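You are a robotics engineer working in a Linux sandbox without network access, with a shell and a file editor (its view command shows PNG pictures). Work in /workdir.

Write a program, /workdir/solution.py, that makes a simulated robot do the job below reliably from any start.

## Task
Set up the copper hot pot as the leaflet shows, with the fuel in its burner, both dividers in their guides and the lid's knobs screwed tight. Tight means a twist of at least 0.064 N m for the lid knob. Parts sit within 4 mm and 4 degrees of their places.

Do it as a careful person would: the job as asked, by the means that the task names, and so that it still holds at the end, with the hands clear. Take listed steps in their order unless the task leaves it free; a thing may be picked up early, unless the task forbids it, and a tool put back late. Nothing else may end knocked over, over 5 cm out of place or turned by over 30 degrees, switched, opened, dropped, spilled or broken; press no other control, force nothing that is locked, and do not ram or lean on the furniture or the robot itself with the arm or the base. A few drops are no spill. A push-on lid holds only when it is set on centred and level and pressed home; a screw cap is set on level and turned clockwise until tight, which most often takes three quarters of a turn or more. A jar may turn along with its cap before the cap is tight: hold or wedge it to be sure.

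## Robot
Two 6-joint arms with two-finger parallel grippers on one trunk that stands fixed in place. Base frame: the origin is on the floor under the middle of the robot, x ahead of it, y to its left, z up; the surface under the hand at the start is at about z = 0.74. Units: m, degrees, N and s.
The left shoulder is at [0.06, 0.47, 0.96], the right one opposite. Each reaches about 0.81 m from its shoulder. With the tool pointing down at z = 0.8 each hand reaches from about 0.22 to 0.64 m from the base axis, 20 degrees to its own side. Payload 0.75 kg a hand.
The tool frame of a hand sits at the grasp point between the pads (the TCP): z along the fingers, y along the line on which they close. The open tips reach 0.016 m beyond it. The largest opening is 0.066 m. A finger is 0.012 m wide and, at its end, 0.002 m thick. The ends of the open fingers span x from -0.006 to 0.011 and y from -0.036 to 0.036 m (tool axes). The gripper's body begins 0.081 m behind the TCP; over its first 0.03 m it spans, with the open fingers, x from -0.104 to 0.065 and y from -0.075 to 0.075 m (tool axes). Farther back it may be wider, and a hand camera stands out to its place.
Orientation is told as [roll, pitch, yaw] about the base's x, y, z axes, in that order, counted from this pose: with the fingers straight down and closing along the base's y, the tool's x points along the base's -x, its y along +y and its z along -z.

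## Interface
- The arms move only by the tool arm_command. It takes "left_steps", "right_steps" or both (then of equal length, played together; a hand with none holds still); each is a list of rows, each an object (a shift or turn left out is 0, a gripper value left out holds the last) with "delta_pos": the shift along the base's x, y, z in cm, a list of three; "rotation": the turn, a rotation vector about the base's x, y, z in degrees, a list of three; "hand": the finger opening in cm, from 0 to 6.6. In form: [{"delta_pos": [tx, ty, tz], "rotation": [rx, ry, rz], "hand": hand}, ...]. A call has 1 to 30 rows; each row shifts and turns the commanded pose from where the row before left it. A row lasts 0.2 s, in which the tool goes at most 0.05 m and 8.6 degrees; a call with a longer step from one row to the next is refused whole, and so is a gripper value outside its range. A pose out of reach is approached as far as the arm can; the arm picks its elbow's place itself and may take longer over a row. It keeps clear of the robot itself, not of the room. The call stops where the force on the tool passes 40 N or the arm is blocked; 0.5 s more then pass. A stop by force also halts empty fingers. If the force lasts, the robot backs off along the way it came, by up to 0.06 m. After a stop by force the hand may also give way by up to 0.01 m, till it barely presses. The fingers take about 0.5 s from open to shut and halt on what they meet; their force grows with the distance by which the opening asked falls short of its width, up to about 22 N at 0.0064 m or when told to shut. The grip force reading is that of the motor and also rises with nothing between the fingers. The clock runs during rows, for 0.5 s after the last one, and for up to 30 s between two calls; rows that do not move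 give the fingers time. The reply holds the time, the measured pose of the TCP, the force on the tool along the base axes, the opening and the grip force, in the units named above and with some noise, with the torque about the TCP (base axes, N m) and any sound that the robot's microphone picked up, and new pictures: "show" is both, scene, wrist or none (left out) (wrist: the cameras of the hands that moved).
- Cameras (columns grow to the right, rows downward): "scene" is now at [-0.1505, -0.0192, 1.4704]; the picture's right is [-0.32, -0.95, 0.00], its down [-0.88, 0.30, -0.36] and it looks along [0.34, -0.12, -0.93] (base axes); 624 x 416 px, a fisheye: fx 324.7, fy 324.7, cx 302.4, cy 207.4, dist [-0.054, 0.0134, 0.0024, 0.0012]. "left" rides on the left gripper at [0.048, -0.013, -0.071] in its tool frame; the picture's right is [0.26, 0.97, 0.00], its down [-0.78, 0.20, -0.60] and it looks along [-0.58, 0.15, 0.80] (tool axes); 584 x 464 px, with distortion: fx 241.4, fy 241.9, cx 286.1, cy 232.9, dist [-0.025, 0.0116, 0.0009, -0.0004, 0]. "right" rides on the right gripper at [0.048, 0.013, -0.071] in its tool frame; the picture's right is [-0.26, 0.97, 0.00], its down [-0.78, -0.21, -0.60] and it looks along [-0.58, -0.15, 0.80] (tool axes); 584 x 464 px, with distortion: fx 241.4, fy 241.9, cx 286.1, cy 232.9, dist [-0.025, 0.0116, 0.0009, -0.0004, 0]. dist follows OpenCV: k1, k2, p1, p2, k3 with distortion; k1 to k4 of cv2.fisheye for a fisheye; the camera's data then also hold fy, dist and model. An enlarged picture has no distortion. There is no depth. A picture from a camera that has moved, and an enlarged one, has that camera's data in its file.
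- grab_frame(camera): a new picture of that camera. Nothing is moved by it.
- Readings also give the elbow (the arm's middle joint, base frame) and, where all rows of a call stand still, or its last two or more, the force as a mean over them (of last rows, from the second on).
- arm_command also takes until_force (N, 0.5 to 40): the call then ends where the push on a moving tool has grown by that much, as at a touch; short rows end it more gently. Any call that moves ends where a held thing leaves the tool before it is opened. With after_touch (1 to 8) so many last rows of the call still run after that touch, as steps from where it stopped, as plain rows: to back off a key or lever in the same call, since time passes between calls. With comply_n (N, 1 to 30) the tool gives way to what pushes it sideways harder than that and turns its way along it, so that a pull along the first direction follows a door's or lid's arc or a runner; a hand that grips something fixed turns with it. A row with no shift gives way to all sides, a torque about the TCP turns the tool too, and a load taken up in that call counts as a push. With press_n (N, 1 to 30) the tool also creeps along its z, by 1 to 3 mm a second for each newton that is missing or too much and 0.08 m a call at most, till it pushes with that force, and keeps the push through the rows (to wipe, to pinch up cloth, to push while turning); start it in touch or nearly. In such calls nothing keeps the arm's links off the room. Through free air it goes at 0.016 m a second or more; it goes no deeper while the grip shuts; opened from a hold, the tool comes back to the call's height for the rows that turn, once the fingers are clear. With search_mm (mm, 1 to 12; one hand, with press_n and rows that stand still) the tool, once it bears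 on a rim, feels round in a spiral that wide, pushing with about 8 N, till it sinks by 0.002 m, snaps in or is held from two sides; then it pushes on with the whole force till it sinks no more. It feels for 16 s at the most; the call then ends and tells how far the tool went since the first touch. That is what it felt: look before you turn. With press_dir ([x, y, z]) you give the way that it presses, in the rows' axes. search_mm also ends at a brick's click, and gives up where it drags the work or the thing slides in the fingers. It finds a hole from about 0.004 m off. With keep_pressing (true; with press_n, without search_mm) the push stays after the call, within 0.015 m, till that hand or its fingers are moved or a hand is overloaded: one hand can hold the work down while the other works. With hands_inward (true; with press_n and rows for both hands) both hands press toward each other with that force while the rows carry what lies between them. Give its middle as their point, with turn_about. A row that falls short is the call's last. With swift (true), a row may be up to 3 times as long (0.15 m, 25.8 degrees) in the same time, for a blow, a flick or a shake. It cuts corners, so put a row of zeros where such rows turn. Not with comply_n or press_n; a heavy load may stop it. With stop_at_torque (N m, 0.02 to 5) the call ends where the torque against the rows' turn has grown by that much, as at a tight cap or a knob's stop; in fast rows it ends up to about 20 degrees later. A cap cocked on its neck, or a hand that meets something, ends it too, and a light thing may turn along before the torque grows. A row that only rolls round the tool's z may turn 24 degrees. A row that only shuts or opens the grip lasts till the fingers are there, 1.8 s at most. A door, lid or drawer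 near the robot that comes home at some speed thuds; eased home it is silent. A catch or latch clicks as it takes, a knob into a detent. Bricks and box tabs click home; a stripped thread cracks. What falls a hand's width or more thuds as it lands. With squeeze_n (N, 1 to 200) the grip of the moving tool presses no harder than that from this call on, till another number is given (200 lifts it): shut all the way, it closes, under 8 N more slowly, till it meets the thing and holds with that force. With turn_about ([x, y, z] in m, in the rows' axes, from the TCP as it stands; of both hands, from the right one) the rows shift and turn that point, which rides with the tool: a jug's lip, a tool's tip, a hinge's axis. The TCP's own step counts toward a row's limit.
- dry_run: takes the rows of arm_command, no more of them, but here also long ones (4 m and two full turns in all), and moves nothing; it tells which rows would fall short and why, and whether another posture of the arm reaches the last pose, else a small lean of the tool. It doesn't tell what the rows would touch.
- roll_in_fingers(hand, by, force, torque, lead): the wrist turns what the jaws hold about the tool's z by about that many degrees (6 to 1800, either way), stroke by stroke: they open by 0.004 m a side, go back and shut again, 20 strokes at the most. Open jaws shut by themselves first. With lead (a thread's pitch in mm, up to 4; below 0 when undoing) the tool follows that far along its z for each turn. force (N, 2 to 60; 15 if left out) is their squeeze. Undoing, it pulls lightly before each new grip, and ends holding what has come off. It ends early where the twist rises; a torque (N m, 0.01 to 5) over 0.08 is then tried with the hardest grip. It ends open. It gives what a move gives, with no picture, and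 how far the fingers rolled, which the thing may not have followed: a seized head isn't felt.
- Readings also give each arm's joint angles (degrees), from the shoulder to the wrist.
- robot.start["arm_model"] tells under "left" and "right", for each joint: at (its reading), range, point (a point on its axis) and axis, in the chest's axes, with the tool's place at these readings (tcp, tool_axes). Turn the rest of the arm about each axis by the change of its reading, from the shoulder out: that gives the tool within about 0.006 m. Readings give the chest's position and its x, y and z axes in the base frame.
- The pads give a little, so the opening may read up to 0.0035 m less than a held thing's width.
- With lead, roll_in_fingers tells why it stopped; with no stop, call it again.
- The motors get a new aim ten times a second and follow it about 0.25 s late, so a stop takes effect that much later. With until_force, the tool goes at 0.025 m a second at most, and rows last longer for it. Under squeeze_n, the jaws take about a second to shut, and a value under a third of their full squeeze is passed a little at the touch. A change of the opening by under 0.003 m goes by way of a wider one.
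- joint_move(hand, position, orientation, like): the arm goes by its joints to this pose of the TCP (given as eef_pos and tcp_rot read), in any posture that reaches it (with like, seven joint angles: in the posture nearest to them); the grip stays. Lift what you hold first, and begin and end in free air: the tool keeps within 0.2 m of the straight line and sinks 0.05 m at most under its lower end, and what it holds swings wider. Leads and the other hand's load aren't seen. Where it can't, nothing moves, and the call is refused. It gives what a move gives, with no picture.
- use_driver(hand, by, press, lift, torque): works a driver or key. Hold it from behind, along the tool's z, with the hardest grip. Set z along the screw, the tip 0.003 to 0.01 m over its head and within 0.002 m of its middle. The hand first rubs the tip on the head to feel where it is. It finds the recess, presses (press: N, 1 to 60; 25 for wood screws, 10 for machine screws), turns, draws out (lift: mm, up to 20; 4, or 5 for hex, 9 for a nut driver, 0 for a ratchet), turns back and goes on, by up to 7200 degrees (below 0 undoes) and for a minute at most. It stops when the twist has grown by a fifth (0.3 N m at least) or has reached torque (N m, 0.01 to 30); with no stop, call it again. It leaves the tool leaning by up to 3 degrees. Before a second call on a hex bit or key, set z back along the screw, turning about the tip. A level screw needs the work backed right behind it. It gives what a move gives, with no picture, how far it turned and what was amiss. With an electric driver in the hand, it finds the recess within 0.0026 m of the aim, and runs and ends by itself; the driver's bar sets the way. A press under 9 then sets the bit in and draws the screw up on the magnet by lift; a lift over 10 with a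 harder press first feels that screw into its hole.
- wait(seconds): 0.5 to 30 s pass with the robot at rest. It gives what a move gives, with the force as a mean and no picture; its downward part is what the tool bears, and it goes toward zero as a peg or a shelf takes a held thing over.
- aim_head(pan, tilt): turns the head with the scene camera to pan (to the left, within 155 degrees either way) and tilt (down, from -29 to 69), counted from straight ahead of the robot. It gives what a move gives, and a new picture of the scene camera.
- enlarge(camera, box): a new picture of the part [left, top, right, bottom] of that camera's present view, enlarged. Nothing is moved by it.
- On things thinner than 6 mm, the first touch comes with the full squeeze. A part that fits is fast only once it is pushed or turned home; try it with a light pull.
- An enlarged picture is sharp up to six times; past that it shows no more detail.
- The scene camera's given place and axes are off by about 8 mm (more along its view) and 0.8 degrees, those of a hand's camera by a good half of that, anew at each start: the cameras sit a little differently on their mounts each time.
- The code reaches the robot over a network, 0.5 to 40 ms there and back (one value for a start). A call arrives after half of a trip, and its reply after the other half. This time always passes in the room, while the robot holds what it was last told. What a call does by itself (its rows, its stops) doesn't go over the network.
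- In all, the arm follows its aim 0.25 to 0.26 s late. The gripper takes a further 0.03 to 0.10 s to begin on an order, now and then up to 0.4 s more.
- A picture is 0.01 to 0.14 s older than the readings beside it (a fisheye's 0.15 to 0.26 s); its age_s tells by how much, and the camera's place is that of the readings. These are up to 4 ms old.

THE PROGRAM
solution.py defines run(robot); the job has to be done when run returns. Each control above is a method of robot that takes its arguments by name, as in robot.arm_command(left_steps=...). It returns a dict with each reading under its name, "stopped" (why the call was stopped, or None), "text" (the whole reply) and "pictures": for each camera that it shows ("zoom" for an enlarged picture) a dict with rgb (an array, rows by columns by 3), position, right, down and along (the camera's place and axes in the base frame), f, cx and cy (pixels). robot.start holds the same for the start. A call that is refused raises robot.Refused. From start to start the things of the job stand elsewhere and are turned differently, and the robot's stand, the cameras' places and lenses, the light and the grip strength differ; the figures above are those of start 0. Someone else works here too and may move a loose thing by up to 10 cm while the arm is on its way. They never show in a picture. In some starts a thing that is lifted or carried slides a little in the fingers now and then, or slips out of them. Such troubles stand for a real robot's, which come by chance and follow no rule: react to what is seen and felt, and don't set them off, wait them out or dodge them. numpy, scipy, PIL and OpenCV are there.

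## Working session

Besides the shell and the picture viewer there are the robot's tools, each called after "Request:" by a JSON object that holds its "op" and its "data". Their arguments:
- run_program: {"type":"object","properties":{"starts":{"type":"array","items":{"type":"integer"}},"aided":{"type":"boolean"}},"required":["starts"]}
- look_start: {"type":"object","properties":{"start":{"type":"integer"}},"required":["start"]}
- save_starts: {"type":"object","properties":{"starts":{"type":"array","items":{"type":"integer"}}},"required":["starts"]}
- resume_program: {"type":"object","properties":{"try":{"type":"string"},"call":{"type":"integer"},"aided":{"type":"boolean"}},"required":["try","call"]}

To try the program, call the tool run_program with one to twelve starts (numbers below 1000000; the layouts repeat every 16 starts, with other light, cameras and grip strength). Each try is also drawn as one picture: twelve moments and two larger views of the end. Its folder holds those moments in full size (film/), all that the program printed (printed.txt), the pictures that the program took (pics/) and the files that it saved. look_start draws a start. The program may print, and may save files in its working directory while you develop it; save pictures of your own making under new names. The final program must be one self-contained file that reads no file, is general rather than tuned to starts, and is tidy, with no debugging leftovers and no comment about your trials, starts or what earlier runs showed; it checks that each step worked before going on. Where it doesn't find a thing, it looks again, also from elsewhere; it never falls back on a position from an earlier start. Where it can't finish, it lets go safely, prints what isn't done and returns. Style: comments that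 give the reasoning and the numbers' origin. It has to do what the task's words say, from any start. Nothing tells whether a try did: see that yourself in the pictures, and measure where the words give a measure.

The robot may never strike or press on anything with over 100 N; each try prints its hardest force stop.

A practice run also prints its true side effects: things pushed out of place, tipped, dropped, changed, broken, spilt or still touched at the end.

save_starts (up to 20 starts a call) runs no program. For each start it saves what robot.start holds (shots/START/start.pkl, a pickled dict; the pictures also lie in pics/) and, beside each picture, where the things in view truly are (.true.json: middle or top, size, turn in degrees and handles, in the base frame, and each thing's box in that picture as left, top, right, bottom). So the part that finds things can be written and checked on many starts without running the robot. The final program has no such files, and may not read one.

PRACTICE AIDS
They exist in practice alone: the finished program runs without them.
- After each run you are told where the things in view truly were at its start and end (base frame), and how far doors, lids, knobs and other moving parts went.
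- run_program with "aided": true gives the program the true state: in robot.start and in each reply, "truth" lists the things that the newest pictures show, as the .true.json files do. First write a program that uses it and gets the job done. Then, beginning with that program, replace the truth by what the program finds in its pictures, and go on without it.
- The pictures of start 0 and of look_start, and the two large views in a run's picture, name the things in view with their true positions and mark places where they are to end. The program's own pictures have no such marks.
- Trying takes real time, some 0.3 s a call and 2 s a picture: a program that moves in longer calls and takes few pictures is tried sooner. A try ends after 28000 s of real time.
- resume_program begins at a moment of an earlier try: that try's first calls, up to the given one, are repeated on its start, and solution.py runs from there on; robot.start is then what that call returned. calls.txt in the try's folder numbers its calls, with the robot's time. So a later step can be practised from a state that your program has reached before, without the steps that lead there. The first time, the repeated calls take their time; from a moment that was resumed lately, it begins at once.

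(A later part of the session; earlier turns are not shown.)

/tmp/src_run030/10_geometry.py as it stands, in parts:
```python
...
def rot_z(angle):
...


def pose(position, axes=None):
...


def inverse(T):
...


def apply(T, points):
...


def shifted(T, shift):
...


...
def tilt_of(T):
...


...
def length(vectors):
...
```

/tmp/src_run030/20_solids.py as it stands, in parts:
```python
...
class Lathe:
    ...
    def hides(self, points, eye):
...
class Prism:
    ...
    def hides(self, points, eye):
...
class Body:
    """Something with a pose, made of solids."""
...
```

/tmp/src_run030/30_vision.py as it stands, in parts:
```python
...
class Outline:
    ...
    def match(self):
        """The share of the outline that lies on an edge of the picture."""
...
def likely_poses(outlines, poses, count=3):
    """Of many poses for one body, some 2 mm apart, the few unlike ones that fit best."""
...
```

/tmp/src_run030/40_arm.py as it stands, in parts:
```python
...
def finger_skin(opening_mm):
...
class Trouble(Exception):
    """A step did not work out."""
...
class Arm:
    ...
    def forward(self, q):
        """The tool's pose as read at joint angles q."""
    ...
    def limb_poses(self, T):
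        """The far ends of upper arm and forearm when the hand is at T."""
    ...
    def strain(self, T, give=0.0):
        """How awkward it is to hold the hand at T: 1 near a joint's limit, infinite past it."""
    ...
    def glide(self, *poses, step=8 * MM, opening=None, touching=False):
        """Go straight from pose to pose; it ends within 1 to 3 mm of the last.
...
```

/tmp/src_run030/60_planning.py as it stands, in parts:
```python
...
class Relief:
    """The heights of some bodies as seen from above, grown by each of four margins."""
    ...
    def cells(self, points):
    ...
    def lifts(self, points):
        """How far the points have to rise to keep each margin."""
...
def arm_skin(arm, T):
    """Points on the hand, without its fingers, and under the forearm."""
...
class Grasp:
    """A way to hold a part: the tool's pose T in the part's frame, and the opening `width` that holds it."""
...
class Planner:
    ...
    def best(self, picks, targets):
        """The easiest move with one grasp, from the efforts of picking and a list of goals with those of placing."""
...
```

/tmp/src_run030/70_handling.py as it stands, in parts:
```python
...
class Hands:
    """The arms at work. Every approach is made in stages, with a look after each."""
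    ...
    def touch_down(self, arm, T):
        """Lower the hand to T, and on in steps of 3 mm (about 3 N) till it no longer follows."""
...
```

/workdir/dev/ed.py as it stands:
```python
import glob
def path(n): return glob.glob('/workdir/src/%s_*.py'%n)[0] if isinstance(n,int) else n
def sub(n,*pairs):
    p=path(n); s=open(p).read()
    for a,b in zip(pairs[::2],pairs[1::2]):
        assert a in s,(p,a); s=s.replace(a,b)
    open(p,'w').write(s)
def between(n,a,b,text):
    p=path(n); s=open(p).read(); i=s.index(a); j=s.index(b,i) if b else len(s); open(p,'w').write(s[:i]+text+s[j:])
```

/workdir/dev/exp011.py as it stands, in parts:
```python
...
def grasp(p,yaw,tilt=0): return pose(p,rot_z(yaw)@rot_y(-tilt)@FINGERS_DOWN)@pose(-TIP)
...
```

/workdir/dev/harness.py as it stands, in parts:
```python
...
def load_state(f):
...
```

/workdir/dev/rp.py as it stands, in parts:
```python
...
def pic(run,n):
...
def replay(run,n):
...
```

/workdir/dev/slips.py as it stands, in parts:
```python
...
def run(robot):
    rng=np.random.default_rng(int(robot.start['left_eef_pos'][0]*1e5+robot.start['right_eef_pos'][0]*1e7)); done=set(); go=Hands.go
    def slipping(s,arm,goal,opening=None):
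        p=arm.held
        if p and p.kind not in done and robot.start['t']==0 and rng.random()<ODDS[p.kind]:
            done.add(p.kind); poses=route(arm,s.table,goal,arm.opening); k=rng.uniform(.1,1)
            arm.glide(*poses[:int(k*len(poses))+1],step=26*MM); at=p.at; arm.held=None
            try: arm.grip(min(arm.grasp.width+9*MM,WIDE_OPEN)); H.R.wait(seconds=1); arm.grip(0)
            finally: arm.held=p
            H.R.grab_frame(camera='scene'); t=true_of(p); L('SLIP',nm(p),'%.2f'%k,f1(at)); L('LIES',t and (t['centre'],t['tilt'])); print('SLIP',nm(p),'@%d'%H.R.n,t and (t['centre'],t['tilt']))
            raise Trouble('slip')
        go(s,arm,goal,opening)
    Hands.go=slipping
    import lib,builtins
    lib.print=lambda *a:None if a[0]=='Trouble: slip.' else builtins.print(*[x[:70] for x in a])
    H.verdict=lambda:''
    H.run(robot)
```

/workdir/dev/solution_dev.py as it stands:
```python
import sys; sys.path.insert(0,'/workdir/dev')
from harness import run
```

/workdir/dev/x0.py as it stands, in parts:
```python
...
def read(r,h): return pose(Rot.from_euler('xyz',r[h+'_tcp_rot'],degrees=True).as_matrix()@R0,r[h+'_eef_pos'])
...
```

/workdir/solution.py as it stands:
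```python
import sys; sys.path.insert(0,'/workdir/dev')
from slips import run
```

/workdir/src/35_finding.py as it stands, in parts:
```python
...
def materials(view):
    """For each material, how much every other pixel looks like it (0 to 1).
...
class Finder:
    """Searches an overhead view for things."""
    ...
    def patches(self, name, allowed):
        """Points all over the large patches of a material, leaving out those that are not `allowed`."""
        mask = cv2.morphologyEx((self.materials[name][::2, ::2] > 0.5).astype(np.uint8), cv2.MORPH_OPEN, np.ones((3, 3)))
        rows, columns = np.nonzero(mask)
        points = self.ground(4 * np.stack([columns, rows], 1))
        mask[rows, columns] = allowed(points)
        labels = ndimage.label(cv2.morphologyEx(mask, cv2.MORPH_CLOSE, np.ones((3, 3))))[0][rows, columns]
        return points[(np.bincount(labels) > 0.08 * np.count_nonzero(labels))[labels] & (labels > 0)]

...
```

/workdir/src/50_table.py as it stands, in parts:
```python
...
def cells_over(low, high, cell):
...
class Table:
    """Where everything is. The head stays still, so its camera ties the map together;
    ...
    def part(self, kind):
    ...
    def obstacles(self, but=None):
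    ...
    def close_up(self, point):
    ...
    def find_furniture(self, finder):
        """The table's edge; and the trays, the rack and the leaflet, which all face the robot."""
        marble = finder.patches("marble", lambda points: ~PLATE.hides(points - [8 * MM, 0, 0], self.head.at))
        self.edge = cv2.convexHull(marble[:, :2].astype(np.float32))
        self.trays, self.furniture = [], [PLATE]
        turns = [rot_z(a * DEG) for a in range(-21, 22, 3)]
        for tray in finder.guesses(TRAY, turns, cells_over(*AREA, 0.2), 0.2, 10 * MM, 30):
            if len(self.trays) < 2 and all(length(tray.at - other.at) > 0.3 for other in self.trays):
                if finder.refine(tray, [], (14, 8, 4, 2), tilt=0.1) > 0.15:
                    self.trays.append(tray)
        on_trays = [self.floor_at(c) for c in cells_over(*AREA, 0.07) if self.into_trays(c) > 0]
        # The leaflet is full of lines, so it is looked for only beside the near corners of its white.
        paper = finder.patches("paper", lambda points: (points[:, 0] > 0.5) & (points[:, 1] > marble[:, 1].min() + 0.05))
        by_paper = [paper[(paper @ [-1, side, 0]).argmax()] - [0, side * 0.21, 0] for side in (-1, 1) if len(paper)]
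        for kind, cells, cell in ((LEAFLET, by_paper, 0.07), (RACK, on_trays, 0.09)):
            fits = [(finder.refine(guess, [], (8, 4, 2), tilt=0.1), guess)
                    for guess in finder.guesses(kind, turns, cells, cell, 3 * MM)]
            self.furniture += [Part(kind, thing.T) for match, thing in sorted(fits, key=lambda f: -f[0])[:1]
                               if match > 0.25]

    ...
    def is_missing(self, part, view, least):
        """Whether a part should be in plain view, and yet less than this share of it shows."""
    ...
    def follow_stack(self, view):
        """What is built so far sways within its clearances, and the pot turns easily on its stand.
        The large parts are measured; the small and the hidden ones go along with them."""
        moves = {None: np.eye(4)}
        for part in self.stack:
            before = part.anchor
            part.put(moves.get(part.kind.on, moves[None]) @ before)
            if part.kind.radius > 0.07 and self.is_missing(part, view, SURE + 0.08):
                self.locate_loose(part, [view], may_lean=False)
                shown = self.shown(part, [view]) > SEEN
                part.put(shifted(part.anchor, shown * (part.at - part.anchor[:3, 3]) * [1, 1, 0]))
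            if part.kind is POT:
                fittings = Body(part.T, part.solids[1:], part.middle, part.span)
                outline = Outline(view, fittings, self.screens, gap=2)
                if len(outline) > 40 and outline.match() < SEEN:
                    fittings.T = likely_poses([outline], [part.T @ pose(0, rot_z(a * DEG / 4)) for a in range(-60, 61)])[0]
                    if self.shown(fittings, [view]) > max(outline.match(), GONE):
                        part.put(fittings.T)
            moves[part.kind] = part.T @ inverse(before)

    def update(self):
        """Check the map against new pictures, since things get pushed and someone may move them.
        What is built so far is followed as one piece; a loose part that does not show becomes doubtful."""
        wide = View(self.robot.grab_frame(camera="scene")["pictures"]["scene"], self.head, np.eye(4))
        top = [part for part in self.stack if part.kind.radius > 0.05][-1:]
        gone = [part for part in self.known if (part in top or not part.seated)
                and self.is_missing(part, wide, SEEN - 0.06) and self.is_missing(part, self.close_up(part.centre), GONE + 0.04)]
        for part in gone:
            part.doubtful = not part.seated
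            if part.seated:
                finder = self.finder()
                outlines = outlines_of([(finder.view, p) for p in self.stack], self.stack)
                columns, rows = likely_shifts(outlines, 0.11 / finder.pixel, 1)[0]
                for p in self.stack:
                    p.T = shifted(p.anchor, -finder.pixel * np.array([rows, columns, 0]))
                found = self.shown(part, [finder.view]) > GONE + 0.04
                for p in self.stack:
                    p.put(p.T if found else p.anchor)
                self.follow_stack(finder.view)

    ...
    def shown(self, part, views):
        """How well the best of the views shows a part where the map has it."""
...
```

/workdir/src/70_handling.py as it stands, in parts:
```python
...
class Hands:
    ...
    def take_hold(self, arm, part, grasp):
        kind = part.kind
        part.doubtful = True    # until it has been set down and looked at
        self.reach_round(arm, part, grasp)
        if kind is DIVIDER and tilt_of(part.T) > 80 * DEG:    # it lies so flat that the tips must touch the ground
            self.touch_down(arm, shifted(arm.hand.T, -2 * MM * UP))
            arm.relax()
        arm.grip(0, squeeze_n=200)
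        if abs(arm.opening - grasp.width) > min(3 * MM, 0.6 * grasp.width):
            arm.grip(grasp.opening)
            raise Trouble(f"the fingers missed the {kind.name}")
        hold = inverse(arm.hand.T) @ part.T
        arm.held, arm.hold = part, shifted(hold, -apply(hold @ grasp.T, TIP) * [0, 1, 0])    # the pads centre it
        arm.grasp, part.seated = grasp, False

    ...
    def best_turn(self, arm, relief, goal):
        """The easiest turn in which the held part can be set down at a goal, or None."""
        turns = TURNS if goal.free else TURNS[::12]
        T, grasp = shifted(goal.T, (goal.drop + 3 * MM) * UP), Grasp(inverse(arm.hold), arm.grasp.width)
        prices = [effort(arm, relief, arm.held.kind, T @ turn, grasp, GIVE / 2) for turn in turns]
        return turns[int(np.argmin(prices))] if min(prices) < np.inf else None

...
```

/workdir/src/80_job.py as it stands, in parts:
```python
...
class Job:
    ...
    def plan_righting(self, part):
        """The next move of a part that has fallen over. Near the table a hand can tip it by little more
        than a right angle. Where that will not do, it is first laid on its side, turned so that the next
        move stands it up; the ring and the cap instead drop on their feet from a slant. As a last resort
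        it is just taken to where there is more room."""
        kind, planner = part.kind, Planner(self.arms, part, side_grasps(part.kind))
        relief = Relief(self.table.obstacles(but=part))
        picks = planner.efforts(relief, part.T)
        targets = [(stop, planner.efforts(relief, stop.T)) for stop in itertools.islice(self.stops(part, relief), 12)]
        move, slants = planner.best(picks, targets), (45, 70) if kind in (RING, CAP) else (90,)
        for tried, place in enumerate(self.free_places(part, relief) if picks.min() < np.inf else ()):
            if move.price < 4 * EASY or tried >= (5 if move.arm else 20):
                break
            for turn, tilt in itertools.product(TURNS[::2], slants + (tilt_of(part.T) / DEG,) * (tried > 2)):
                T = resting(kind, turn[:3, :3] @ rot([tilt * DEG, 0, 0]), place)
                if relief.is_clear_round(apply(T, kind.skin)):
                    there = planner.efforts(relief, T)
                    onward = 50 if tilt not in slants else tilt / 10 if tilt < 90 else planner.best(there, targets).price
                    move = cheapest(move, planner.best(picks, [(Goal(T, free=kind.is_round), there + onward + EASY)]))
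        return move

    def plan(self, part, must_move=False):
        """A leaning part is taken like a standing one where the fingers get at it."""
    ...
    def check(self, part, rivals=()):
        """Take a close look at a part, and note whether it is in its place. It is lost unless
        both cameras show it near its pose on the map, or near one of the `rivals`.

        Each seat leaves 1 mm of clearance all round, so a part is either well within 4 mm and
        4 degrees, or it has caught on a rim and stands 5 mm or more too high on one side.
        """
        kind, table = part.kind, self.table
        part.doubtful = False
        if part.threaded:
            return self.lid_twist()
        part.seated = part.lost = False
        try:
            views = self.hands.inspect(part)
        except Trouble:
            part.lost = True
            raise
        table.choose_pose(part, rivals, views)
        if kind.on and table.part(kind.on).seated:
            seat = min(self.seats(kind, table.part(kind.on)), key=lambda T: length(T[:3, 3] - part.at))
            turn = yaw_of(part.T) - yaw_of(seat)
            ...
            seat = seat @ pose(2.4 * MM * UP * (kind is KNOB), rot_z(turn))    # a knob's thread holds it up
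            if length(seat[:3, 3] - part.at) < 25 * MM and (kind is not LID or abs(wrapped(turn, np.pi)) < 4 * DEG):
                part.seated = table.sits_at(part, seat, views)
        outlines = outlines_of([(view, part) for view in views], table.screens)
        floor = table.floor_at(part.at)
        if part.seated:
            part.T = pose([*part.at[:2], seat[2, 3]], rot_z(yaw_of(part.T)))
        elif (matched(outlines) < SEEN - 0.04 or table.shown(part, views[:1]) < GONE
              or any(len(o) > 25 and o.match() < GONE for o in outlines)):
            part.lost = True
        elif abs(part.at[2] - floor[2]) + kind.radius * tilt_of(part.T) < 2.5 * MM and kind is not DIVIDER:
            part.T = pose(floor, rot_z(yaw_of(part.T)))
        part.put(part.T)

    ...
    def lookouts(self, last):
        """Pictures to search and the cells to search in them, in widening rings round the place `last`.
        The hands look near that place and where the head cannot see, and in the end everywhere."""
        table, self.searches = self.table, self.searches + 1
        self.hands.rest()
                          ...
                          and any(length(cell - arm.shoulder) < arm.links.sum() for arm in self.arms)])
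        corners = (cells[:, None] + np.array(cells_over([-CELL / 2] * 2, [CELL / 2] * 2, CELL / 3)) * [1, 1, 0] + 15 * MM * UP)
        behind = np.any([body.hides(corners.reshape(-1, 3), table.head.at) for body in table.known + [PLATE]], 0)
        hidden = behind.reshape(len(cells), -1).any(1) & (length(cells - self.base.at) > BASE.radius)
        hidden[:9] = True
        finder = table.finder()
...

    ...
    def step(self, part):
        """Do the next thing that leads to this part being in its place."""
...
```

```bash
cd /workdir; for x in 310:895 320:672 320:1217; do grep -A9 "^${x#*:} SEARCH" runs/030_start${x%:*}/log.txt | grep -v "look hand" | cut -c1-130 | head -5; done
```

```text
895 SEARCH cap [391.5 -66.6 895.0]
905   whereabouts 16 [] 5s
907   whereabouts 1 [('[472.4 -17.1 765.0]', 134, 13)] 1s
911   check cap at[471.8 -18.8 764.0] tilt138.5 lost=0 seated=0 rel[83.5 -91.5 -190.5] ([0.474, -0.031, 0.754], 139)
912 STEP cap t=1465 real=2410 cpu=196
672 SEARCH knob [396.3 13.0 894.0]
682   whereabouts 16 [] 1s
684   whereabouts 3 [('[459.6 9.9 751.8]', 91, 12)] 1s
687   check knob at[459.1 10.2 751.7] tilt92.7 lost=0 seated=0 rel[-25.4 -130.1 -122.0] ([0.46, 0.015, 0.753], 90)
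688 STEP knob t=1395 real=2633 cpu=471
1217 SEARCH cap [371.4 -8.8 980.5]
1227   whereabouts 16 [] 5s
1229   whereabouts 3 [] 1s
1231   whereabouts 1 [] 1s
1231   whereabouts 34 [] 4s
```

```bash
cd /workdir/dev; cat t_survey2.py; grep -n "was stopped\|stopped" -B3 -A3 ../src/40_arm.py | head -70
```

```text
"""t_survey2.py glob: redo the survey from the saved pictures of runs"""
from crops import *
class Fk:
    def __init__(s,run): s.run=run; s.ns=sorted(int(f[-8:-4]) for f in glob.glob(f'/workdir/runs/{run}/shot_00[012]*.pkl'))[1:]
    def aim_head(s,**k): pass
    def grab_frame(s,camera): return dict(pictures={camera:pic(s.run,s.ns.pop(0))})
    def enlarge(s,**k): return dict(pictures={'zoom':pic(s.run,s.ns.pop(0))})
def survey(run):
    n,job=load_state(sorted(glob.glob(f'/workdir/runs/{run}/state_*'))[0]); arms=job.arms
    for a in arms: a.hand.T=a.forward(a.rest)
    T=Table(Fk(run),arms); F=T.finder(*AREA); T.finder=lambda *a:F; T.survey(); return T,F
if __name__=='__main__':
  for d in sorted(glob.glob('/workdir/runs/'+sys.argv[1])):
    run=d.split('/')[-1]; T,F=survey(run)
    def m(p): q=Part(p.kind,p.T); return F.refine(q,[s for s in T.screens if s is not p] if p in T.parts else [],(1.5,),colour=p.kind is not DIVIDER)
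    print(run[9:],' '.join('%s%d'%(nm(p)[:3],-1 if p.lost else 100*m(p)) for p in T.parts+T.trays+T.furniture[1:]),[(f1(p.at[:2]),round(yaw_of(p.T)/DEG)) for p in T.furniture if p.kind is LEAFLET])
272-        for first in range(0, len(rows), 30):
273-            steps = {self.side + "_steps": rows[first:first + 30]}
274-            self.note(self.robot.arm_command(**steps, **options))
275:            if stopped := self.reply["stopped"]:
276-                self.aim, self.aim_is_exact = self.q.copy(), False
277:                if self.held or "left the tool" not in stopped:
278:                    raise Trouble(f"the {self.side} arm was {stopped}")
279-                # An empty hand that brushed a part and left it may simply go on.
280-                return self.play(aims[int(length(np.array(aims) - self.q).argmin()):], opening, **options)
281-
```

```bash
cd /workdir/dev; cat > t_survey2.py <<'EOF'
"""t_survey2.py glob: redo the survey from the saved pictures of runs, and compare with the map of that run"""
from crops import *
class Fk:
    def __init__(s,run): s.run=run; s.ns=sorted(int(f[-8:-4]) for f in glob.glob(f'/workdir/runs/{run}/shot_00[012]*.pkl'))[1:]
    def aim_head(s,**k): pass
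    def grab_frame(s,camera): return dict(pictures={camera:pic(s.run,s.ns.pop(0))})
    def enlarge(s,**k): return dict(pictures={'zoom':pic(s.run,s.ns.pop(0))})
def survey(run):
    n,job=load_state(sorted(glob.glob(f'/workdir/runs/{run}/state_*'))[0]); arms=job.arms
    for a in arms: a.hand.T=a.forward(a.rest); a.limbs=[Body(X,[LIMB_BLOCK],(0,0,-0.15),0.21) for X in a.limb_poses(a.hand.T)]
    T=Table(Fk(run),arms); T.survey(); return T,job.table
if __name__=='__main__':
  for d in sorted(glob.glob('/workdir/runs/'+sys.argv[1])):
    run=d.split('/')[-1]; T,O=survey(run)
    d=[(nm(p),min([length(p.at-q.at)/MM for q in T.obstacles() if q.kind is p.kind]+[999])) for p in O.obstacles()]
    print(run[9:],len(T.obstacles()),len(O.obstacles()),[(k,round(x)) for k,x in d if x>3.5],end=' | ',flush=True)
EOF
cat > x_b.py <<'EOF'
from ed import *
sub(40,'''                if self.held or "left the tool" not in stopped:
                    raise Trouble(f"the {self.side} arm was {stopped}")
''','''                if "left the tool" not in stopped:
                    raise Trouble(f"the {self.side} arm was {stopped}")
                if self.held:
                    raise Trouble(f"the {self.held.kind.name} has slipped out of the fingers")
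''')
EOF
python x_b.py; (python t_survey2.py '029_*' > /tmp/o2.txt 2>&1) & cd /workdir/dev; timeout 570 python t_survey2.py '030_*'; wait; cat /tmp/o2.txt
```

```text
309 18 18 [('leaflet', 12)] | 310 18 18 [] | 311 18 18 [('leaflet', 13)] | 312 18 18 [] | 313 18 18 [] | 314 18 18 [] | 315 18 18 [] | 316 18 18 [] | 317 18 17 [] | 320 18 18 [] | 322 18 18 [] | 323 18 18 [] | 203 18 18 [] | 205 18 18 [] | 206 18 18 [] | 300 18 18 [] | 301 18 18 [] | 302 18 18 [] | 303 18 18 [('leaflet', 12)] | 304 18 18 [('leaflet', 11)] | 305 18 18 [] | 306 18 18 [] | 307 18 18 [] | 308 18 18 [] | 
```

```bash
cd /workdir/dev; cat > x_b.py <<'EOF'
from ed import *
sub(80,'''        part.seated = part.lost = False
        try:''','''        sought, part.seated, part.lost = part.lost, False, False
        try:''','''              or any(len(o) > 25 and o.match() < GONE for o in outlines)):
            part.lost = True
''','''              or any(len(o) > 25 and o.match() < GONE for o in outlines)):
            part.lost = sought or length(part.at - part.anchor[:3, 3]) > 2 * MM or table.shown(part, views) < SEEN + 0.1
''','''It is lost unless
        both cameras show it near its pose on the map, or near one of the `rivals`.
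''','''It is lost unless one camera
        shows it unmoved, or both show it near its pose on the map or near one of the `rivals`.
''')
EOF
python x_b.py; sed -e 's/^ODDS=.*/ODDS=collections.defaultdict(float,{DIVIDER:1})/' -e 's/p.kind not in done/p not in done/; s/done.add(p.kind)/done.add(p)/' slips.py > slipdiv.py
python - <<'EOF'
s=open('slipdiv.py').read()
s=s.replace("    Hands.go=slipping\n","""    Hands.go=slipping; step=Job.step
    def until_lid(J,part):
        if part.kind is not LID: return step(J,part)
        for p in J.table.parts: p.seated=p.tight=True
    Job.step=until_lid
""")
open('slipdiv.py','w').write(s)
EOF
cd ..; sed 's/harness/slipdiv/' dev/solution_dev.py > solution.py
```

```text
(no output)
```

Request:
{"op": "run_program", "data": {"starts": [300,301,302,303,304,305,306,307], "aided": true}}

```text
start 300: the program ran to its end; ended at 1027 s after 639 calls; force stops 0; side effects: none; picture: runs/031_start300/film.png
truly, at the start (base frame, m): hot pot base middle [0.456, 0.137, 0.747], turned -93.0 degrees; burner cup middle [0.306, -0.028, 0.759], turned -90.0 degrees; fuel tablet middle [0.309, -0.352, 0.75], turned 55.0 degrees; flame ring middle [0.273, 0.139, 0.751], turned -116.0 degrees; pot stand middle [0.315, 0.456, 0.778], turned 25.0 degrees; copper pot middle [0.483, 0.435, 0.804], turned -87.0 degrees; broth divider middle [0.288, 0.344, 0.765], turned -87.0 degrees; broth divider middle [0.344, 0.347, 0.765], turned -87.0 degrees; copper lid middle [0.494, -0.195, 0.76], turned -90.0 degrees; chimney pipe middle [0.399, -0.386, 0.765], turned 130.0 degrees; chimney cap middle [0.354, -0.179, 0.759], turned -76.0 degrees; lid knob middle [0.221, -0.14, 0.753], turned -20.0 degrees; lid knob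 middle [0.506, -0.069, 0.758], turned 175.0 degrees; burner tray middle [0.426, -0.14, 0.746], turned -90.0 degrees; pot tray middle [0.411, 0.431, 0.748], turned -87.0 degrees; hot pot leaflet middle [0.711, 0.13, 0.873], turned -89.0 degrees
truly, at the end (base frame, m): hot pot base middle [0.307, 0.099, 0.747], turned -94.0 degrees; pot stand middle [0.306, 0.098, 0.779], turned -86.0 degrees; copper pot middle [0.306, 0.097, 0.864], turned -103.0 degrees; broth divider middle [0.295, 0.047, 0.837], turned 77.0 degrees; broth divider middle [0.318, 0.146, 0.837], turned 77.0 degrees; copper lid middle [0.494, -0.195, 0.76], turned -90.0 degrees; chimney pipe middle [0.399, -0.386, 0.765], turned 130.0 degrees; chimney cap middle [0.354, -0.179, 0.759], turned -76.0 degrees; lid knob middle [0.221, -0.14, 0.753], turned -20.0 degrees; lid knob middle [0.506, -0.069, 0.758], turned 175.0 degrees; pot tray middle [0.412, 0.431, 0.748], turned -87.0 degrees
Trouble: the base is not where it was.
SLIP divider @366 ([0.346, 0.25, 0.749], 82)
SLIP divider @499 ([0.318, 0.146, 0.837], 0)
The hot pot is set up.
 calls 639 real 1963 cpu 377 mem 546

start 301: the program ran to its end; ended at 1132 s after 707 calls; force stops 0; side effects: none; picture: runs/031_start301/film.png
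truly, at the start (base frame, m): hot pot base middle [0.528, 0.037, 0.747], turned -97.0 degrees; burner cup middle [0.447, -0.147, 0.759], turned -124.0 degrees; fuel tablet middle [0.372, -0.269, 0.755], turned -89.0 degrees; flame ring middle [0.369, 0.06, 0.751], turned -135.0 degrees; pot stand middle [0.409, 0.433, 0.778], turned -53.0 degrees; copper pot middle [0.576, 0.33, 0.804], turned -97.0 degrees; broth divider middle [0.368, 0.273, 0.765], turned -97.0 degrees; broth divider middle [0.424, 0.267, 0.765], turned -97.0 degrees; copper lid middle [0.583, -0.322, 0.761], turned 50.0 degrees; chimney pipe middle [0.361, -0.144, 0.77], turned 108.0 degrees; chimney cap middle [0.398, -0.386, 0.759], turned -102.0 degrees; lid knob middle [0.599, -0.133, 0.758], turned 140.0 degrees; lid knob middle [0.432, -0.28, 0.758], turned 145.0 degrees; pot tray middle [0.505, 0.338, 0.748], turned -97.0 degrees; burner tray middle [0.495, -0.256, 0.746], turned -85.0 degrees
truly, at the end (base frame, m): hot pot base middle [0.374, 0.081, 0.747], turned -93.0 degrees; pot stand middle [0.375, 0.081, 0.779], turned -62.0 degrees; copper pot middle [0.375, 0.08, 0.864], turned -98.0 degrees; broth divider middle [0.368, 0.029, 0.837], turned -99.0 degrees; broth divider middle [0.383, 0.13, 0.837], turned 83.0 degrees; copper lid middle [0.583, -0.322, 0.761], turned 50.0 degrees; chimney pipe middle [0.361, -0.144, 0.77], turned 108.0 degrees; chimney cap middle [0.398, -0.386, 0.759], turned -102.0 degrees; lid knob middle [0.599, -0.133, 0.758], turned 140.0 degrees; lid knob middle [0.432, -0.28, 0.758], turned 145.0 degrees; pot tray middle [0.505, 0.338, 0.748], turned -97.0 degrees; burner tray middle [0.495, -0.256, 0.746], turned -85.0 degrees
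SLIP divider @336 ([0.438, 0.167, 0.742], 90)
Trouble: the divider is not where it was.
SLIP divider @589 ([0.355, 0.232, 0.756], 73)
The hot pot is set up.
 calls 707 real 2159 cpu 430 mem 555

start 302: the program ran to its end; ended at 668 s after 389 calls; force stops 0; side effects: none; picture: runs/031_start302/film.png
truly, at the start (base frame, m): hot pot base middle [0.476, 0.085, 0.747], turned -90.0 degrees; burner cup middle [0.391, -0.085, 0.759], turned 129.0 degrees; fuel tablet middle [0.422, -0.212, 0.755], turned 117.0 degrees; flame ring middle [0.301, 0.087, 0.751], turned -42.0 degrees; pot stand middle [0.345, 0.406, 0.778], turned -88.0 degrees; copper pot middle [0.54, 0.411, 0.805], turned 172.0 degrees; broth divider middle [0.317, 0.259, 0.765], turned -88.0 degrees; broth divider middle [0.373, 0.262, 0.765], turned -88.0 degrees; copper lid middle [0.544, -0.245, 0.76], turned -90.0 degrees; chimney pipe middle [0.343, -0.226, 0.77], turned 169.0 degrees; chimney cap middle [0.424, -0.417, 0.754], turned 54.0 degrees; lid knob middle [0.423, -0.312, 0.758], turned 108.0 degrees; lid knob middle [0.611, 0.115, 0.753], turned 117.0 degrees; burner tray middle [0.476, -0.19, 0.746], turned -90.0 degrees; pot tray middle [0.442, 0.344, 0.748], turned -88.0 degrees
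truly, at the end (base frame, m): hot pot base middle [0.338, 0.068, 0.747], turned -88.0 degrees; burner cup middle [0.339, 0.068, 0.76], turned 93.0 degrees; pot stand middle [0.338, 0.067, 0.779], turned -133.0 degrees; copper pot middle [0.337, 0.066, 0.864], turned 80.0 degrees; broth divider middle [0.273, 0.158, 0.742], turned 125.0 degrees; broth divider middle [0.374, 0.261, 0.765], turned -88.0 degrees; copper lid middle [0.544, -0.245, 0.76], turned -90.0 degrees; chimney pipe middle [0.343, -0.226, 0.77], turned 169.0 degrees; chimney cap middle [0.424, -0.417, 0.754], turned 54.0 degrees; lid knob middle [0.423, -0.312, 0.758], turned 108.0 degrees; lid knob middle [0.611, 0.115, 0.753], turned 117.0 degrees; pot tray middle [0.442, 0.344, 0.748], turned -88.0 degrees; burner tray middle [0.476, -0.19, 0.746], turned -90.0 degrees
Trouble: the base is not where it was.
SLIP divider @316 ([0.374, 0.261, 0.765], 0)
Trouble: no hand can get the divider to its place.
Trouble: no hand can get the divider to its place.
Trouble: no hand can get the divider to its place.
Trouble: no hand can get the divider to its place.
Trouble: no hand can get the divider to its place.
Trouble: no hand can get the divider to its place.
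Trouble: no hand can get the divider to its place.
Trouble: no hand can get the divider to its place.
Not done: divider, divider, lid, lid knob, lid knob, chimney pipe, chimney cap
 calls 389 real 1295 cpu 205 mem 438

start 303: the program ran to its end; ended at 695 s after 432 calls; force stops 0; side effects: none; picture: runs/031_start303/film.png
truly, at the start (base frame, m): hot pot base middle [0.476, 0.096, 0.747], turned -94.0 degrees; burner cup middle [0.279, 0.148, 0.754], turned 105.0 degrees; fuel tablet middle [0.306, -0.156, 0.755], turned -90.0 degrees; flame ring middle [0.394, -0.085, 0.756], turned -90.0 degrees; pot stand middle [0.32, 0.451, 0.778], turned -92.0 degrees; copper pot middle [0.512, 0.436, 0.805], turned -3.0 degrees; broth divider middle [0.282, 0.307, 0.765], turned -92.0 degrees; broth divider middle [0.338, 0.305, 0.765], turned -92.0 degrees; copper lid middle [0.494, -0.245, 0.76], turned -90.0 degrees; chimney pipe middle [0.324, 0.053, 0.765], turned -134.0 degrees; chimney cap middle [0.426, -0.416, 0.754], turned -114.0 degrees; lid knob middle [0.329, -0.232, 0.758], turned 139.0 degrees; lid knob middle [0.371, -0.163, 0.758], turned 154.0 degrees; pot tray middle [0.413, 0.383, 0.748], turned -92.0 degrees; burner tray middle [0.426, -0.19, 0.746], turned -90.0 degrees
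truly, at the end (base frame, m): hot pot base middle [0.361, 0.066, 0.747], turned -93.0 degrees; pot stand middle [0.361, 0.065, 0.779], turned -83.0 degrees; copper pot middle [0.361, 0.064, 0.864], turned -99.0 degrees; broth divider middle [0.353, 0.013, 0.837], turned 81.0 degrees; broth divider middle [0.369, 0.114, 0.837], turned -99.0 degrees; copper lid middle [0.494, -0.245, 0.76], turned -90.0 degrees; chimney pipe middle [0.395, 0.271, 0.77], turned -72.0 degrees; chimney cap middle [0.426, -0.416, 0.754], turned -114.0 degrees; lid knob middle [0.329, -0.232, 0.758], turned 139.0 degrees; lid knob middle [0.371, -0.163, 0.758], turned 154.0 degrees; pot tray middle [0.413, 0.383, 0.748], turned -92.0 degrees; burner tray middle [0.426, -0.19, 0.746], turned -90.0 degrees
SLIP divider @332 ([0.369, 0.115, 0.837], 0)
SLIP divider @361 ([0.292, 0.286, 0.777], 0)
The hot pot is set up.
 calls 432 real 1306 cpu 192 mem 436

start 304: the program ran to its end; ended at 2208 s after 598 calls; force stops 0; side effects: none; picture: runs/031_start304/film.png
truly, at the start (base frame, m): hot pot base middle [0.374, 0.026, 0.747], turned -11.0 degrees; burner cup middle [0.306, -0.128, 0.759], turned -90.0 degrees; fuel tablet middle [0.292, -0.196, 0.755], turned -70.0 degrees; flame ring middle [0.378, -0.147, 0.756], turned -2.0 degrees; pot stand middle [0.316, 0.381, 0.778], turned -1.0 degrees; copper pot middle [0.493, 0.29, 0.804], turned -90.0 degrees; broth divider middle [0.292, 0.211, 0.765], turned -90.0 degrees; broth divider middle [0.348, 0.211, 0.765], turned -90.0 degrees; copper lid middle [0.494, -0.295, 0.76], turned -90.0 degrees; chimney pipe middle [0.316, -0.282, 0.77], turned -90.0 degrees; chimney cap middle [0.33, -0.477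, 0.754], turned 174.0 degrees; lid knob middle [0.536, -0.008, 0.753], turned -102.0 degrees; lid knob middle [0.633, -0.305, 0.753], turned 144.0 degrees; burner tray middle [0.426, -0.24, 0.746], turned -90.0 degrees; pot tray middle [0.421, 0.291, 0.748], turned -90.0 degrees
truly, at the end (base frame, m): hot pot base middle [0.307, 0.052, 0.747], turned -13.0 degrees; pot stand middle [0.308, 0.051, 0.779], turned 74.0 degrees; copper pot middle [0.306, 0.051, 0.864], turned -104.0 degrees; broth divider middle [0.292, 0.211, 0.765], turned -90.0 degrees; copper lid middle [0.494, -0.295, 0.76], turned -90.0 degrees; chimney pipe middle [0.316, -0.282, 0.77], turned -90.0 degrees; chimney cap middle [0.33, -0.477, 0.754], turned 174.0 degrees; lid knob middle [0.536, -0.008, 0.753], turned -102.0 degrees; lid knob middle [0.633, -0.305, 0.753], turned 144.0 degrees; pot tray middle [0.421, 0.291, 0.748], turned -90.0 degrees; burner tray middle [0.426, -0.24, 0.746], turned -90.0 degrees
SLIP divider @303 ([0.334, 0.128, 0.755], 90)
Trouble: no hand can get the divider to its place.
Trouble: the divider is not where it was.
Trouble: no hand can get the divider to its place.
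Trouble: no hand can get the divider to its place.
Trouble: no hand can get the divider to its place.
Trouble: no hand can get the divider to its place.
Trouble: the divider is not where it was.
Trouble: the divider is not where it was.
Not done: divider, divider, lid, lid knob, lid knob, chimney pipe, chimney cap
 calls 598 real 4193 cpu 2006 mem 762

start 305: the program ran to its end; ended at 1019 s after 618 calls; force stops 0; side effects: none; picture: runs/031_start305/film.png
truly, at the start (base frame, m): hot pot base middle [0.484, 0.093, 0.747], turned 174.0 degrees; burner cup middle [0.301, 0.078, 0.754], turned 52.0 degrees; fuel tablet middle [0.375, -0.152, 0.755], turned -88.0 degrees; flame ring middle [0.417, -0.064, 0.756], turned 4.0 degrees; pot stand middle [0.367, 0.452, 0.778], turned -90.0 degrees; copper pot middle [0.534, 0.388, 0.804], turned -90.0 degrees; broth divider middle [0.335, 0.307, 0.765], turned -90.0 degrees; broth divider middle [0.391, 0.308, 0.765], turned -90.0 degrees; copper lid middle [0.537, -0.231, 0.76], turned -88.0 degrees; chimney pipe middle [0.359, -0.423, 0.765], turned 52.0 degrees; chimney cap middle [0.378, -0.225, 0.759], turned 180.0 degrees; lid knob middle [0.426, -0.145, 0.758], turned -171.0 degrees; lid knob middle [0.314, -0.148, 0.758], turned 33.0 degrees; pot tray middle [0.462, 0.388, 0.748], turned -90.0 degrees; burner tray middle [0.467, -0.178, 0.746], turned -88.0 degrees; hot pot leaflet middle [0.78, 0.091, 0.873], turned -96.0 degrees
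truly, at the end (base frame, m): hot pot base middle [0.344, 0.055, 0.747], turned 171.0 degrees; pot stand middle [0.343, 0.055, 0.779], turned -71.0 degrees; copper pot middle [0.343, 0.054, 0.864], turned -101.0 degrees; broth divider middle [0.334, 0.004, 0.837], turned 79.0 degrees; broth divider middle [0.353, 0.104, 0.837], turned -100.0 degrees; copper lid middle [0.537, -0.231, 0.76], turned -88.0 degrees; chimney pipe middle [0.359, -0.423, 0.765], turned 52.0 degrees; chimney cap middle [0.378, -0.225, 0.759], turned 180.0 degrees; lid knob middle [0.363, -0.079, 0.758], turned -180.0 degrees; lid knob middle [0.314, -0.148, 0.758], turned 33.0 degrees; pot tray middle [0.462, 0.388, 0.748], turned -90.0 degrees; burner tray middle [0.467, -0.178, 0.746], turned -88.0 degrees
SLIP divider @330 ([0.381, 0.185, 0.76], 0)
SLIP divider @408 ([0.372, 0.211, 0.749], 94)
Trouble: the divider cannot be set down as it is held.
Trouble: the divider cannot be set down as it is held.
The hot pot is set up.
 calls 618 real 1881 cpu 325 mem 531

start 306: the program ran to its end; ended at 656 s after 389 calls; force stops 0; side effects: none; picture: runs/031_start306/film.png
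truly, at the start (base frame, m): hot pot base middle [0.426, 0.068, 0.747], turned -89.0 degrees; burner cup middle [0.556, 0.057, 0.754], turned -108.0 degrees; fuel tablet middle [0.372, -0.162, 0.755], turned 127.0 degrees; flame ring middle [0.438, -0.08, 0.756], turned -176.0 degrees; pot stand middle [0.313, 0.413, 0.778], turned -94.0 degrees; copper pot middle [0.478, 0.419, 0.804], turned -91.0 degrees; broth divider middle [0.27, 0.268, 0.765], turned -90.0 degrees; broth divider middle [0.326, 0.268, 0.765], turned -90.0 degrees; copper lid middle [0.494, -0.245, 0.76], turned -90.0 degrees; chimney pipe middle [0.471, -0.431, 0.765], turned -15.0 degrees; chimney cap middle [0.338, -0.249, 0.759], turned 47.0 degrees; lid knob middle [0.279, 0.151, 0.753], turned -33.0 degrees; lid knob middle [0.472, -0.359, 0.753], turned -52.0 degrees; burner tray middle [0.426, -0.19, 0.746], turned -90.0 degrees; pot tray middle [0.398, 0.348, 0.748], turned -90.0 degrees; hot pot leaflet middle [0.721, 0.14, 0.873], turned -88.0 degrees
truly, at the end (base frame, m): hot pot base middle [0.344, 0.069, 0.747], turned -88.0 degrees; pot stand middle [0.345, 0.069, 0.779], turned -138.0 degrees; copper pot middle [0.346, 0.068, 0.864], turned -102.0 degrees; broth divider middle [0.27, 0.268, 0.765], turned -90.0 degrees; broth divider middle [0.347, 0.119, 0.835], turned -33.0 degrees; copper lid middle [0.494, -0.245, 0.76], turned -90.0 degrees; chimney pipe middle [0.471, -0.431, 0.765], turned -15.0 degrees; chimney cap middle [0.338, -0.249, 0.759], turned 47.0 degrees; lid knob middle [0.425, 0.233, 0.758], turned -34.0 degrees; lid knob middle [0.472, -0.359, 0.753], turned -52.0 degrees; pot tray middle [0.398, 0.348, 0.748], turned -90.0 degrees; burner tray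 middle [0.426, -0.19, 0.746], turned -90.0 degrees
SLIP divider @309 ([0.347, 0.119, 0.835], 55)
Trouble: no hand can get the divider to its place.
Trouble: no hand can get the divider to its place.
Trouble: no hand can get the divider to its place.
Trouble: no hand can get the divider to its place.
Trouble: no hand can get the divider to its place.
Trouble: no hand can get the divider to its place.
Trouble: no hand can get the divider to its place.
Trouble: no hand can get the divider to its place.
Not done: divider, divider, lid, lid knob, lid knob, chimney pipe, chimney cap
 calls 389 real 1325 cpu 240 mem 441

start 307: the program ran to its end; ended at 996 s after 522 calls; force stops 0; side effects: none; picture: runs/031_start307/film.png
truly, at the start (base frame, m): hot pot base middle [0.344, 0.02, 0.747], turned 7.0 degrees; burner cup middle [0.292, -0.128, 0.759], turned 18.0 degrees; fuel tablet middle [0.303, -0.363, 0.755], turned -177.0 degrees; flame ring middle [0.544, -0.14, 0.756], turned -36.0 degrees; pot stand middle [0.311, 0.377, 0.778], turned 157.0 degrees; copper pot middle [0.479, 0.333, 0.804], turned -94.0 degrees; broth divider middle [0.274, 0.268, 0.765], turned -94.0 degrees; broth divider middle [0.33, 0.264, 0.765], turned -94.0 degrees; copper lid middle [0.494, -0.295, 0.76], turned -90.0 degrees; chimney pipe middle [0.488, 0.004, 0.765], turned -51.0 degrees; chimney cap middle [0.308, -0.455, 0.754], turned -63.0 degrees; lid knob middle [0.283, -0.199, 0.758], turned 73.0 degrees; lid knob middle [0.715, -0.229, 0.753], turned -36.0 degrees; burner tray middle [0.426, -0.24, 0.746], turned -90.0 degrees; pot tray middle [0.407, 0.338, 0.748], turned -94.0 degrees; hot pot leaflet middle [0.729, 0.074, 0.873], turned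 -85.0 degrees
truly, at the end (base frame, m): hot pot base middle [0.32, 0.051, 0.747], turned 8.0 degrees; burner cup middle [0.32, 0.052, 0.76], turned -61.0 degrees; flame ring middle [0.32, 0.053, 0.778], turned -107.0 degrees; pot stand middle [0.321, 0.051, 0.779], turned -124.0 degrees; copper pot middle [0.32, 0.05, 0.864], turned -103.0 degrees; broth divider middle [0.309, 0.001, 0.837], turned 77.0 degrees; broth divider middle [0.332, 0.099, 0.837], turned -103.0 degrees; copper lid middle [0.494, -0.295, 0.76], turned -90.0 degrees; chimney pipe middle [0.488, 0.004, 0.765], turned -51.0 degrees; chimney cap middle [0.308, -0.455, 0.754], turned -63.0 degrees; lid knob middle [0.283, -0.199, 0.758], turned 73.0 degrees; pot tray middle [0.408, 0.339, 0.748], turned -94.0 degrees; burner tray middle [0.426, -0.24, 0.746], turned -90.0 degrees
SLIP divider @255 ([0.274, 0.268, 0.765], 0)
Trouble: the divider cannot be set down as it is held.
Trouble: the divider cannot be set down as it is held.
Trouble: the divider cannot be set down as it is held.
SLIP divider @508 ([0.309, 0.001, 0.837], 0)
The hot pot is set up.
 calls 522 real 2049 cpu 508 mem 523
```

```bash
cd /workdir; grep -c "base is not" runs/029_start30[02]/log.txt; grep -A8 "TROUBLE the base" runs/031_start300/log.txt | cut -c1-140 | grep "SEARCH\|check"; for s in 302 304 306; do echo == $s; awk '/SLIP divider/{f=1} f' runs/031_start$s/log.txt | cut -c1-130 | grep "check div\|take\|lower" | head -3; done; for s in 305 307; do grep -B9 "TROUBLE.*cannot be set" runs/031_start$s/log.txt | grep "take\|lower\|dh\[" | cut -c1-150 | head -6; done
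```

```text
runs/029_start300/log.txt:0
runs/029_start302/log.txt:0
87   check base at[444.5 142.1 740.6] tilt0.5 lost=1 seated=0 ([0.391, 0.146, 0.747], 0)
90 SEARCH base [444.5 142.1 740.6]
105   check base at[379.8 151.6 740.0] tilt0.0 lost=0 seated=0 ([0.391, 0.146, 0.747], 0)
== 302
336   check divider at[263.0 144.3 741.0] tilt90.4 lost=0 seated=0 rel[-65.6 -92.7 -75.3] ([0.273, 0.158, 0.742], 90)
342   check divider at[262.7 144.0 741.8] tilt90.3 lost=0 seated=0 rel[-65.0 -92.8 -74.6] ([0.273, 0.158, 0.742], 90)
349   check divider at[262.7 144.0 741.7] tilt90.3 lost=0 seated=0 rel[-65.1 -92.8 -74.6] ([0.273, 0.158, 0.742], 90)
== 304
323   check divider at[261.6 119.8 804.6] tilt111.5 lost=1 seated=0 rel[63.4 70.4 -11.1] ([0.334, 0.128, 0.755], 90)
326   check divider at[288.1 103.2 892.4] tilt116.2 lost=1 seated=0 rel[53.9 40.4 76.2] ([0.334, 0.128, 0.755], 90)
333   check divider at[264.3 246.5 750.5] tilt35.6 lost=1 seated=0 rel[187.0 97.7 -66.4] ([0.292, 0.211, 0.765], 0)
== 306
329   check divider at[323.9 101.1 823.1] tilt54.6 lost=0 seated=0 rel[37.3 18.8 6.7] ([0.347, 0.119, 0.835], 55)
335   check divider at[323.9 101.1 823.2] tilt54.7 lost=0 seated=0 rel[37.3 18.9 6.7] ([0.347, 0.119, 0.835], 55)
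343   check divider at[323.9 101.1 823.1] tilt54.7 lost=0 seated=0 rel[37.3 18.8 6.7] ([0.347, 0.119, 0.835], 55)
429   take left divider [383.2 222.4 750.1] 106/-16 tilt94
446    look hand[0.2 0.3 0.2] 0.3d | divider m0.87/0.90 tilt94.1 dh[1.2 0.1 -0.5] 0.1d
446   lower divider on - 0 [440.1 312.9 746.8] tilt90
460   take left divider [385.9 220.4 748.4] 108/-13 tilt90
480    look hand[0.1 0.6 0.2] 0.3d | divider m0.87/0.85 tilt90.2 dh[0.1 0.1 -0.4] 0.8d
480   lower divider on - 0 [440.1 312.9 746.8] tilt90
296   take left divider [347.5 297.7 761.8] -14/-9 tilt109
314    look hand[-0.6 0.1 -0.2] 0.7d | divider m0.77/0.85 tilt109.5 dh[-0.5 -0.4 -1.3] 1.5d
314   lower divider on - 0 [412.9 220.1 746.8] tilt90
329   take left divider [351.5 295.5 760.6] -13/-7 tilt107
345    look hand[-1.0 0.7 -0.2] 0.5d | divider m0.75/0.86 tilt107.4 dh[-0.4 -0.0 -0.3] 2.0d
345   lower divider on - 0 [450.0 309.8 746.8] tilt90
```

```bash
cd /workdir/dev; cat > x_a.py <<'EOF'
from crops import *
for run,s,n in (('031_start305',429,446),('031_start307',296,314)):
    _,job=load_state(glob.glob('/workdir/runs/%s/state_%04d_*'%(run,s))[0]); p=next(p for p in job.table.parts if not p.done); mv=job.plan(p)
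    T,arm,_=replay(run,n); rel=Relief(T.obstacles(but=arm.held)); g=mv.goal
    for hold,up in ((mv.grasp.T,0),(inverse(arm.hold),3*MM)):
        for turn in TURNS[::12]:
            tool=shifted(g.T,up*UP)@turn@hold
            if tool[2,2]<0: print('%.1f'%mv.price,'lean%.0f'%(np.arccos(-tool[2,2])/DEG),'%.2f'%tool[2,1],arm.strain(tool,GIVE/2),f1(rel.lifts(apply(tool,finger_skin(round(mv.grasp.opening/MM))))),f1(rel.lifts(arm_skin(arm,tool))))
EOF
python x_a.py; awk 'length>120{print FILENAME": "FNR}' ../src/*.py
```

```text
446    look hand[0.2 0.3 0.2] 0.3d | divider m0.87/0.90 tilt94.1 dh[1.2 0.1 -0.5] 0.2d
15.6 lean30 -0.00 0.0 [-1.2 1.9 6.4 14.1] [-31.7 -28.7 -24.1 -16.5]
15.6 lean30 0.00 0.0 [4.1 7.1 11.7 19.3] [-26.6 -23.1 -18.5 -10.9]
314    look hand[-0.6 0.1 -0.2] 0.7d | divider m0.77/0.85 tilt109.5 dh[-0.5 -0.4 -1.3] 1.5d
13.0 lean10 -0.00 0.07733689755714279 [-0.3 2.7 7.3 21.4] [-71.0 -66.1 -61.6 -50.0]
13.0 lean12 -0.02 0.13010459312056094 [2.3 5.3 9.9 23.7] [-64.7 -61.6 -57.0 -44.7]
../src/35_finding.py: 118
../src/40_arm.py: 303
../src/50_table.py: 101
../src/50_table.py: 221
../src/50_table.py: 232
../src/80_job.py: 136
../src/80_job.py: 257
```

```bash
cd /workdir/dev; sed -n 300,305p ../src/40_arm.py; cat > x_b.py <<'EOF'
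from ed import *
sub(70,'''        if kind is DIVIDER and tilt_of(part.T) > 80 * DEG:    # it lies so flat that the tips must touch the ground
            self.touch_down(arm, shifted(arm.hand.T, -2 * MM * UP))
''','''        if kind is DIVIDER and abs(part.T[2, 1]) > 0.99:    # it lies so flat that the tips must touch the ground
            arm.glide(shifted(arm.hand.T, -6 * MM * UP), step=2 * MM, touching=True)
''','''        T, grasp = shifted(goal.T, (goal.drop + 3 * MM) * UP), Grasp(inverse(arm.hold), arm.grasp.width)
''','''        short = 3 * MM if goal.depth else 7 * MM    # it may be let go so much too early
        T, grasp = shifted(goal.T, (goal.drop + short) * UP), Grasp(inverse(arm.hold), arm.grasp.width)
''')
sub(35,'''        mask = cv2.morphologyEx((self.materials[name][::2, ::2] > 0.5).astype(np.uint8), cv2.MORPH_OPEN, np.ones((3, 3)))
''','''        mask = (self.materials[name][::2, ::2] > 0.5).astype(np.uint8)
        mask = cv2.morphologyEx(mask, cv2.MORPH_OPEN, np.ones((3, 3)))
''')
sub(50,'''lambda points: (points[:, 0] > 0.5) & (points[:, 1] > marble[:, 1].min() + 0.05))''','''lambda points: (points[:, :2] > [0.5, marble[:, 1].min() + 0.05]).all(1))''',
'''                    fittings.T = likely_poses([outline], [part.T @ pose(0, rot_z(a * DEG / 4)) for a in range(-60, 61)])[0]
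''','''                    turned = [part.T @ pose(0, rot_z(a * DEG / 4)) for a in range(-60, 61)]
                    fittings.T = likely_poses([outline], turned)[0]
''','''        gone = [part for part in self.known if (part in top or not part.seated)
                and self.is_missing(part, wide, SEEN - 0.06) and self.is_missing(part, self.close_up(part.centre), GONE + 0.04)]
''','''        gone = [part for part in self.known if (part in top or not part.seated)
                and self.is_missing(part, wide, SEEN - 0.06)
                and self.is_missing(part, self.close_up(part.centre), GONE + 0.04)]
''')
sub(80,'''                    onward = 50 if tilt not in slants else tilt / 10 if tilt < 90 else planner.best(there, targets).price
''','''                    onward = tilt / 10 if tilt < 90 else planner.best(there, targets).price
                    onward = onward if tilt in slants else 50
''','''        corners = (cells[:, None] + np.array(cells_over([-CELL / 2] * 2, [CELL / 2] * 2, CELL / 3)) * [1, 1, 0] + 15 * MM * UP)
        behind = np.any([body.hides(corners.reshape(-1, 3), table.head.at) for body in table.known + [PLATE]], 0)
''','''        spots = np.vstack([cells_over(cell - CELL / 2, cell + CELL / 2, CELL / 3) for cell in cells]) + 15 * MM * UP
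        behind = np.any([body.hides(spots, table.head.at) for body in table.known + [PLATE]], 0)
''')
EOF
python x_b.py
```

```text
                for before, q in zip(path, path[1:])]
        self.play(aims + [aims[-1], path[-1] - self.sag(path[-1])], opening)
        if not touching:
            self.bias = np.clip(self.bias + np.clip(0.5 * (self.q - path[-1]), -0.4 * DEG, 0.4 * DEG), -1.5 * DEG, 1.5 * DEG)

    def settle(self, T, across=0.5, up=1.2, turn=1.0, point=TIP, pulses=12):
```

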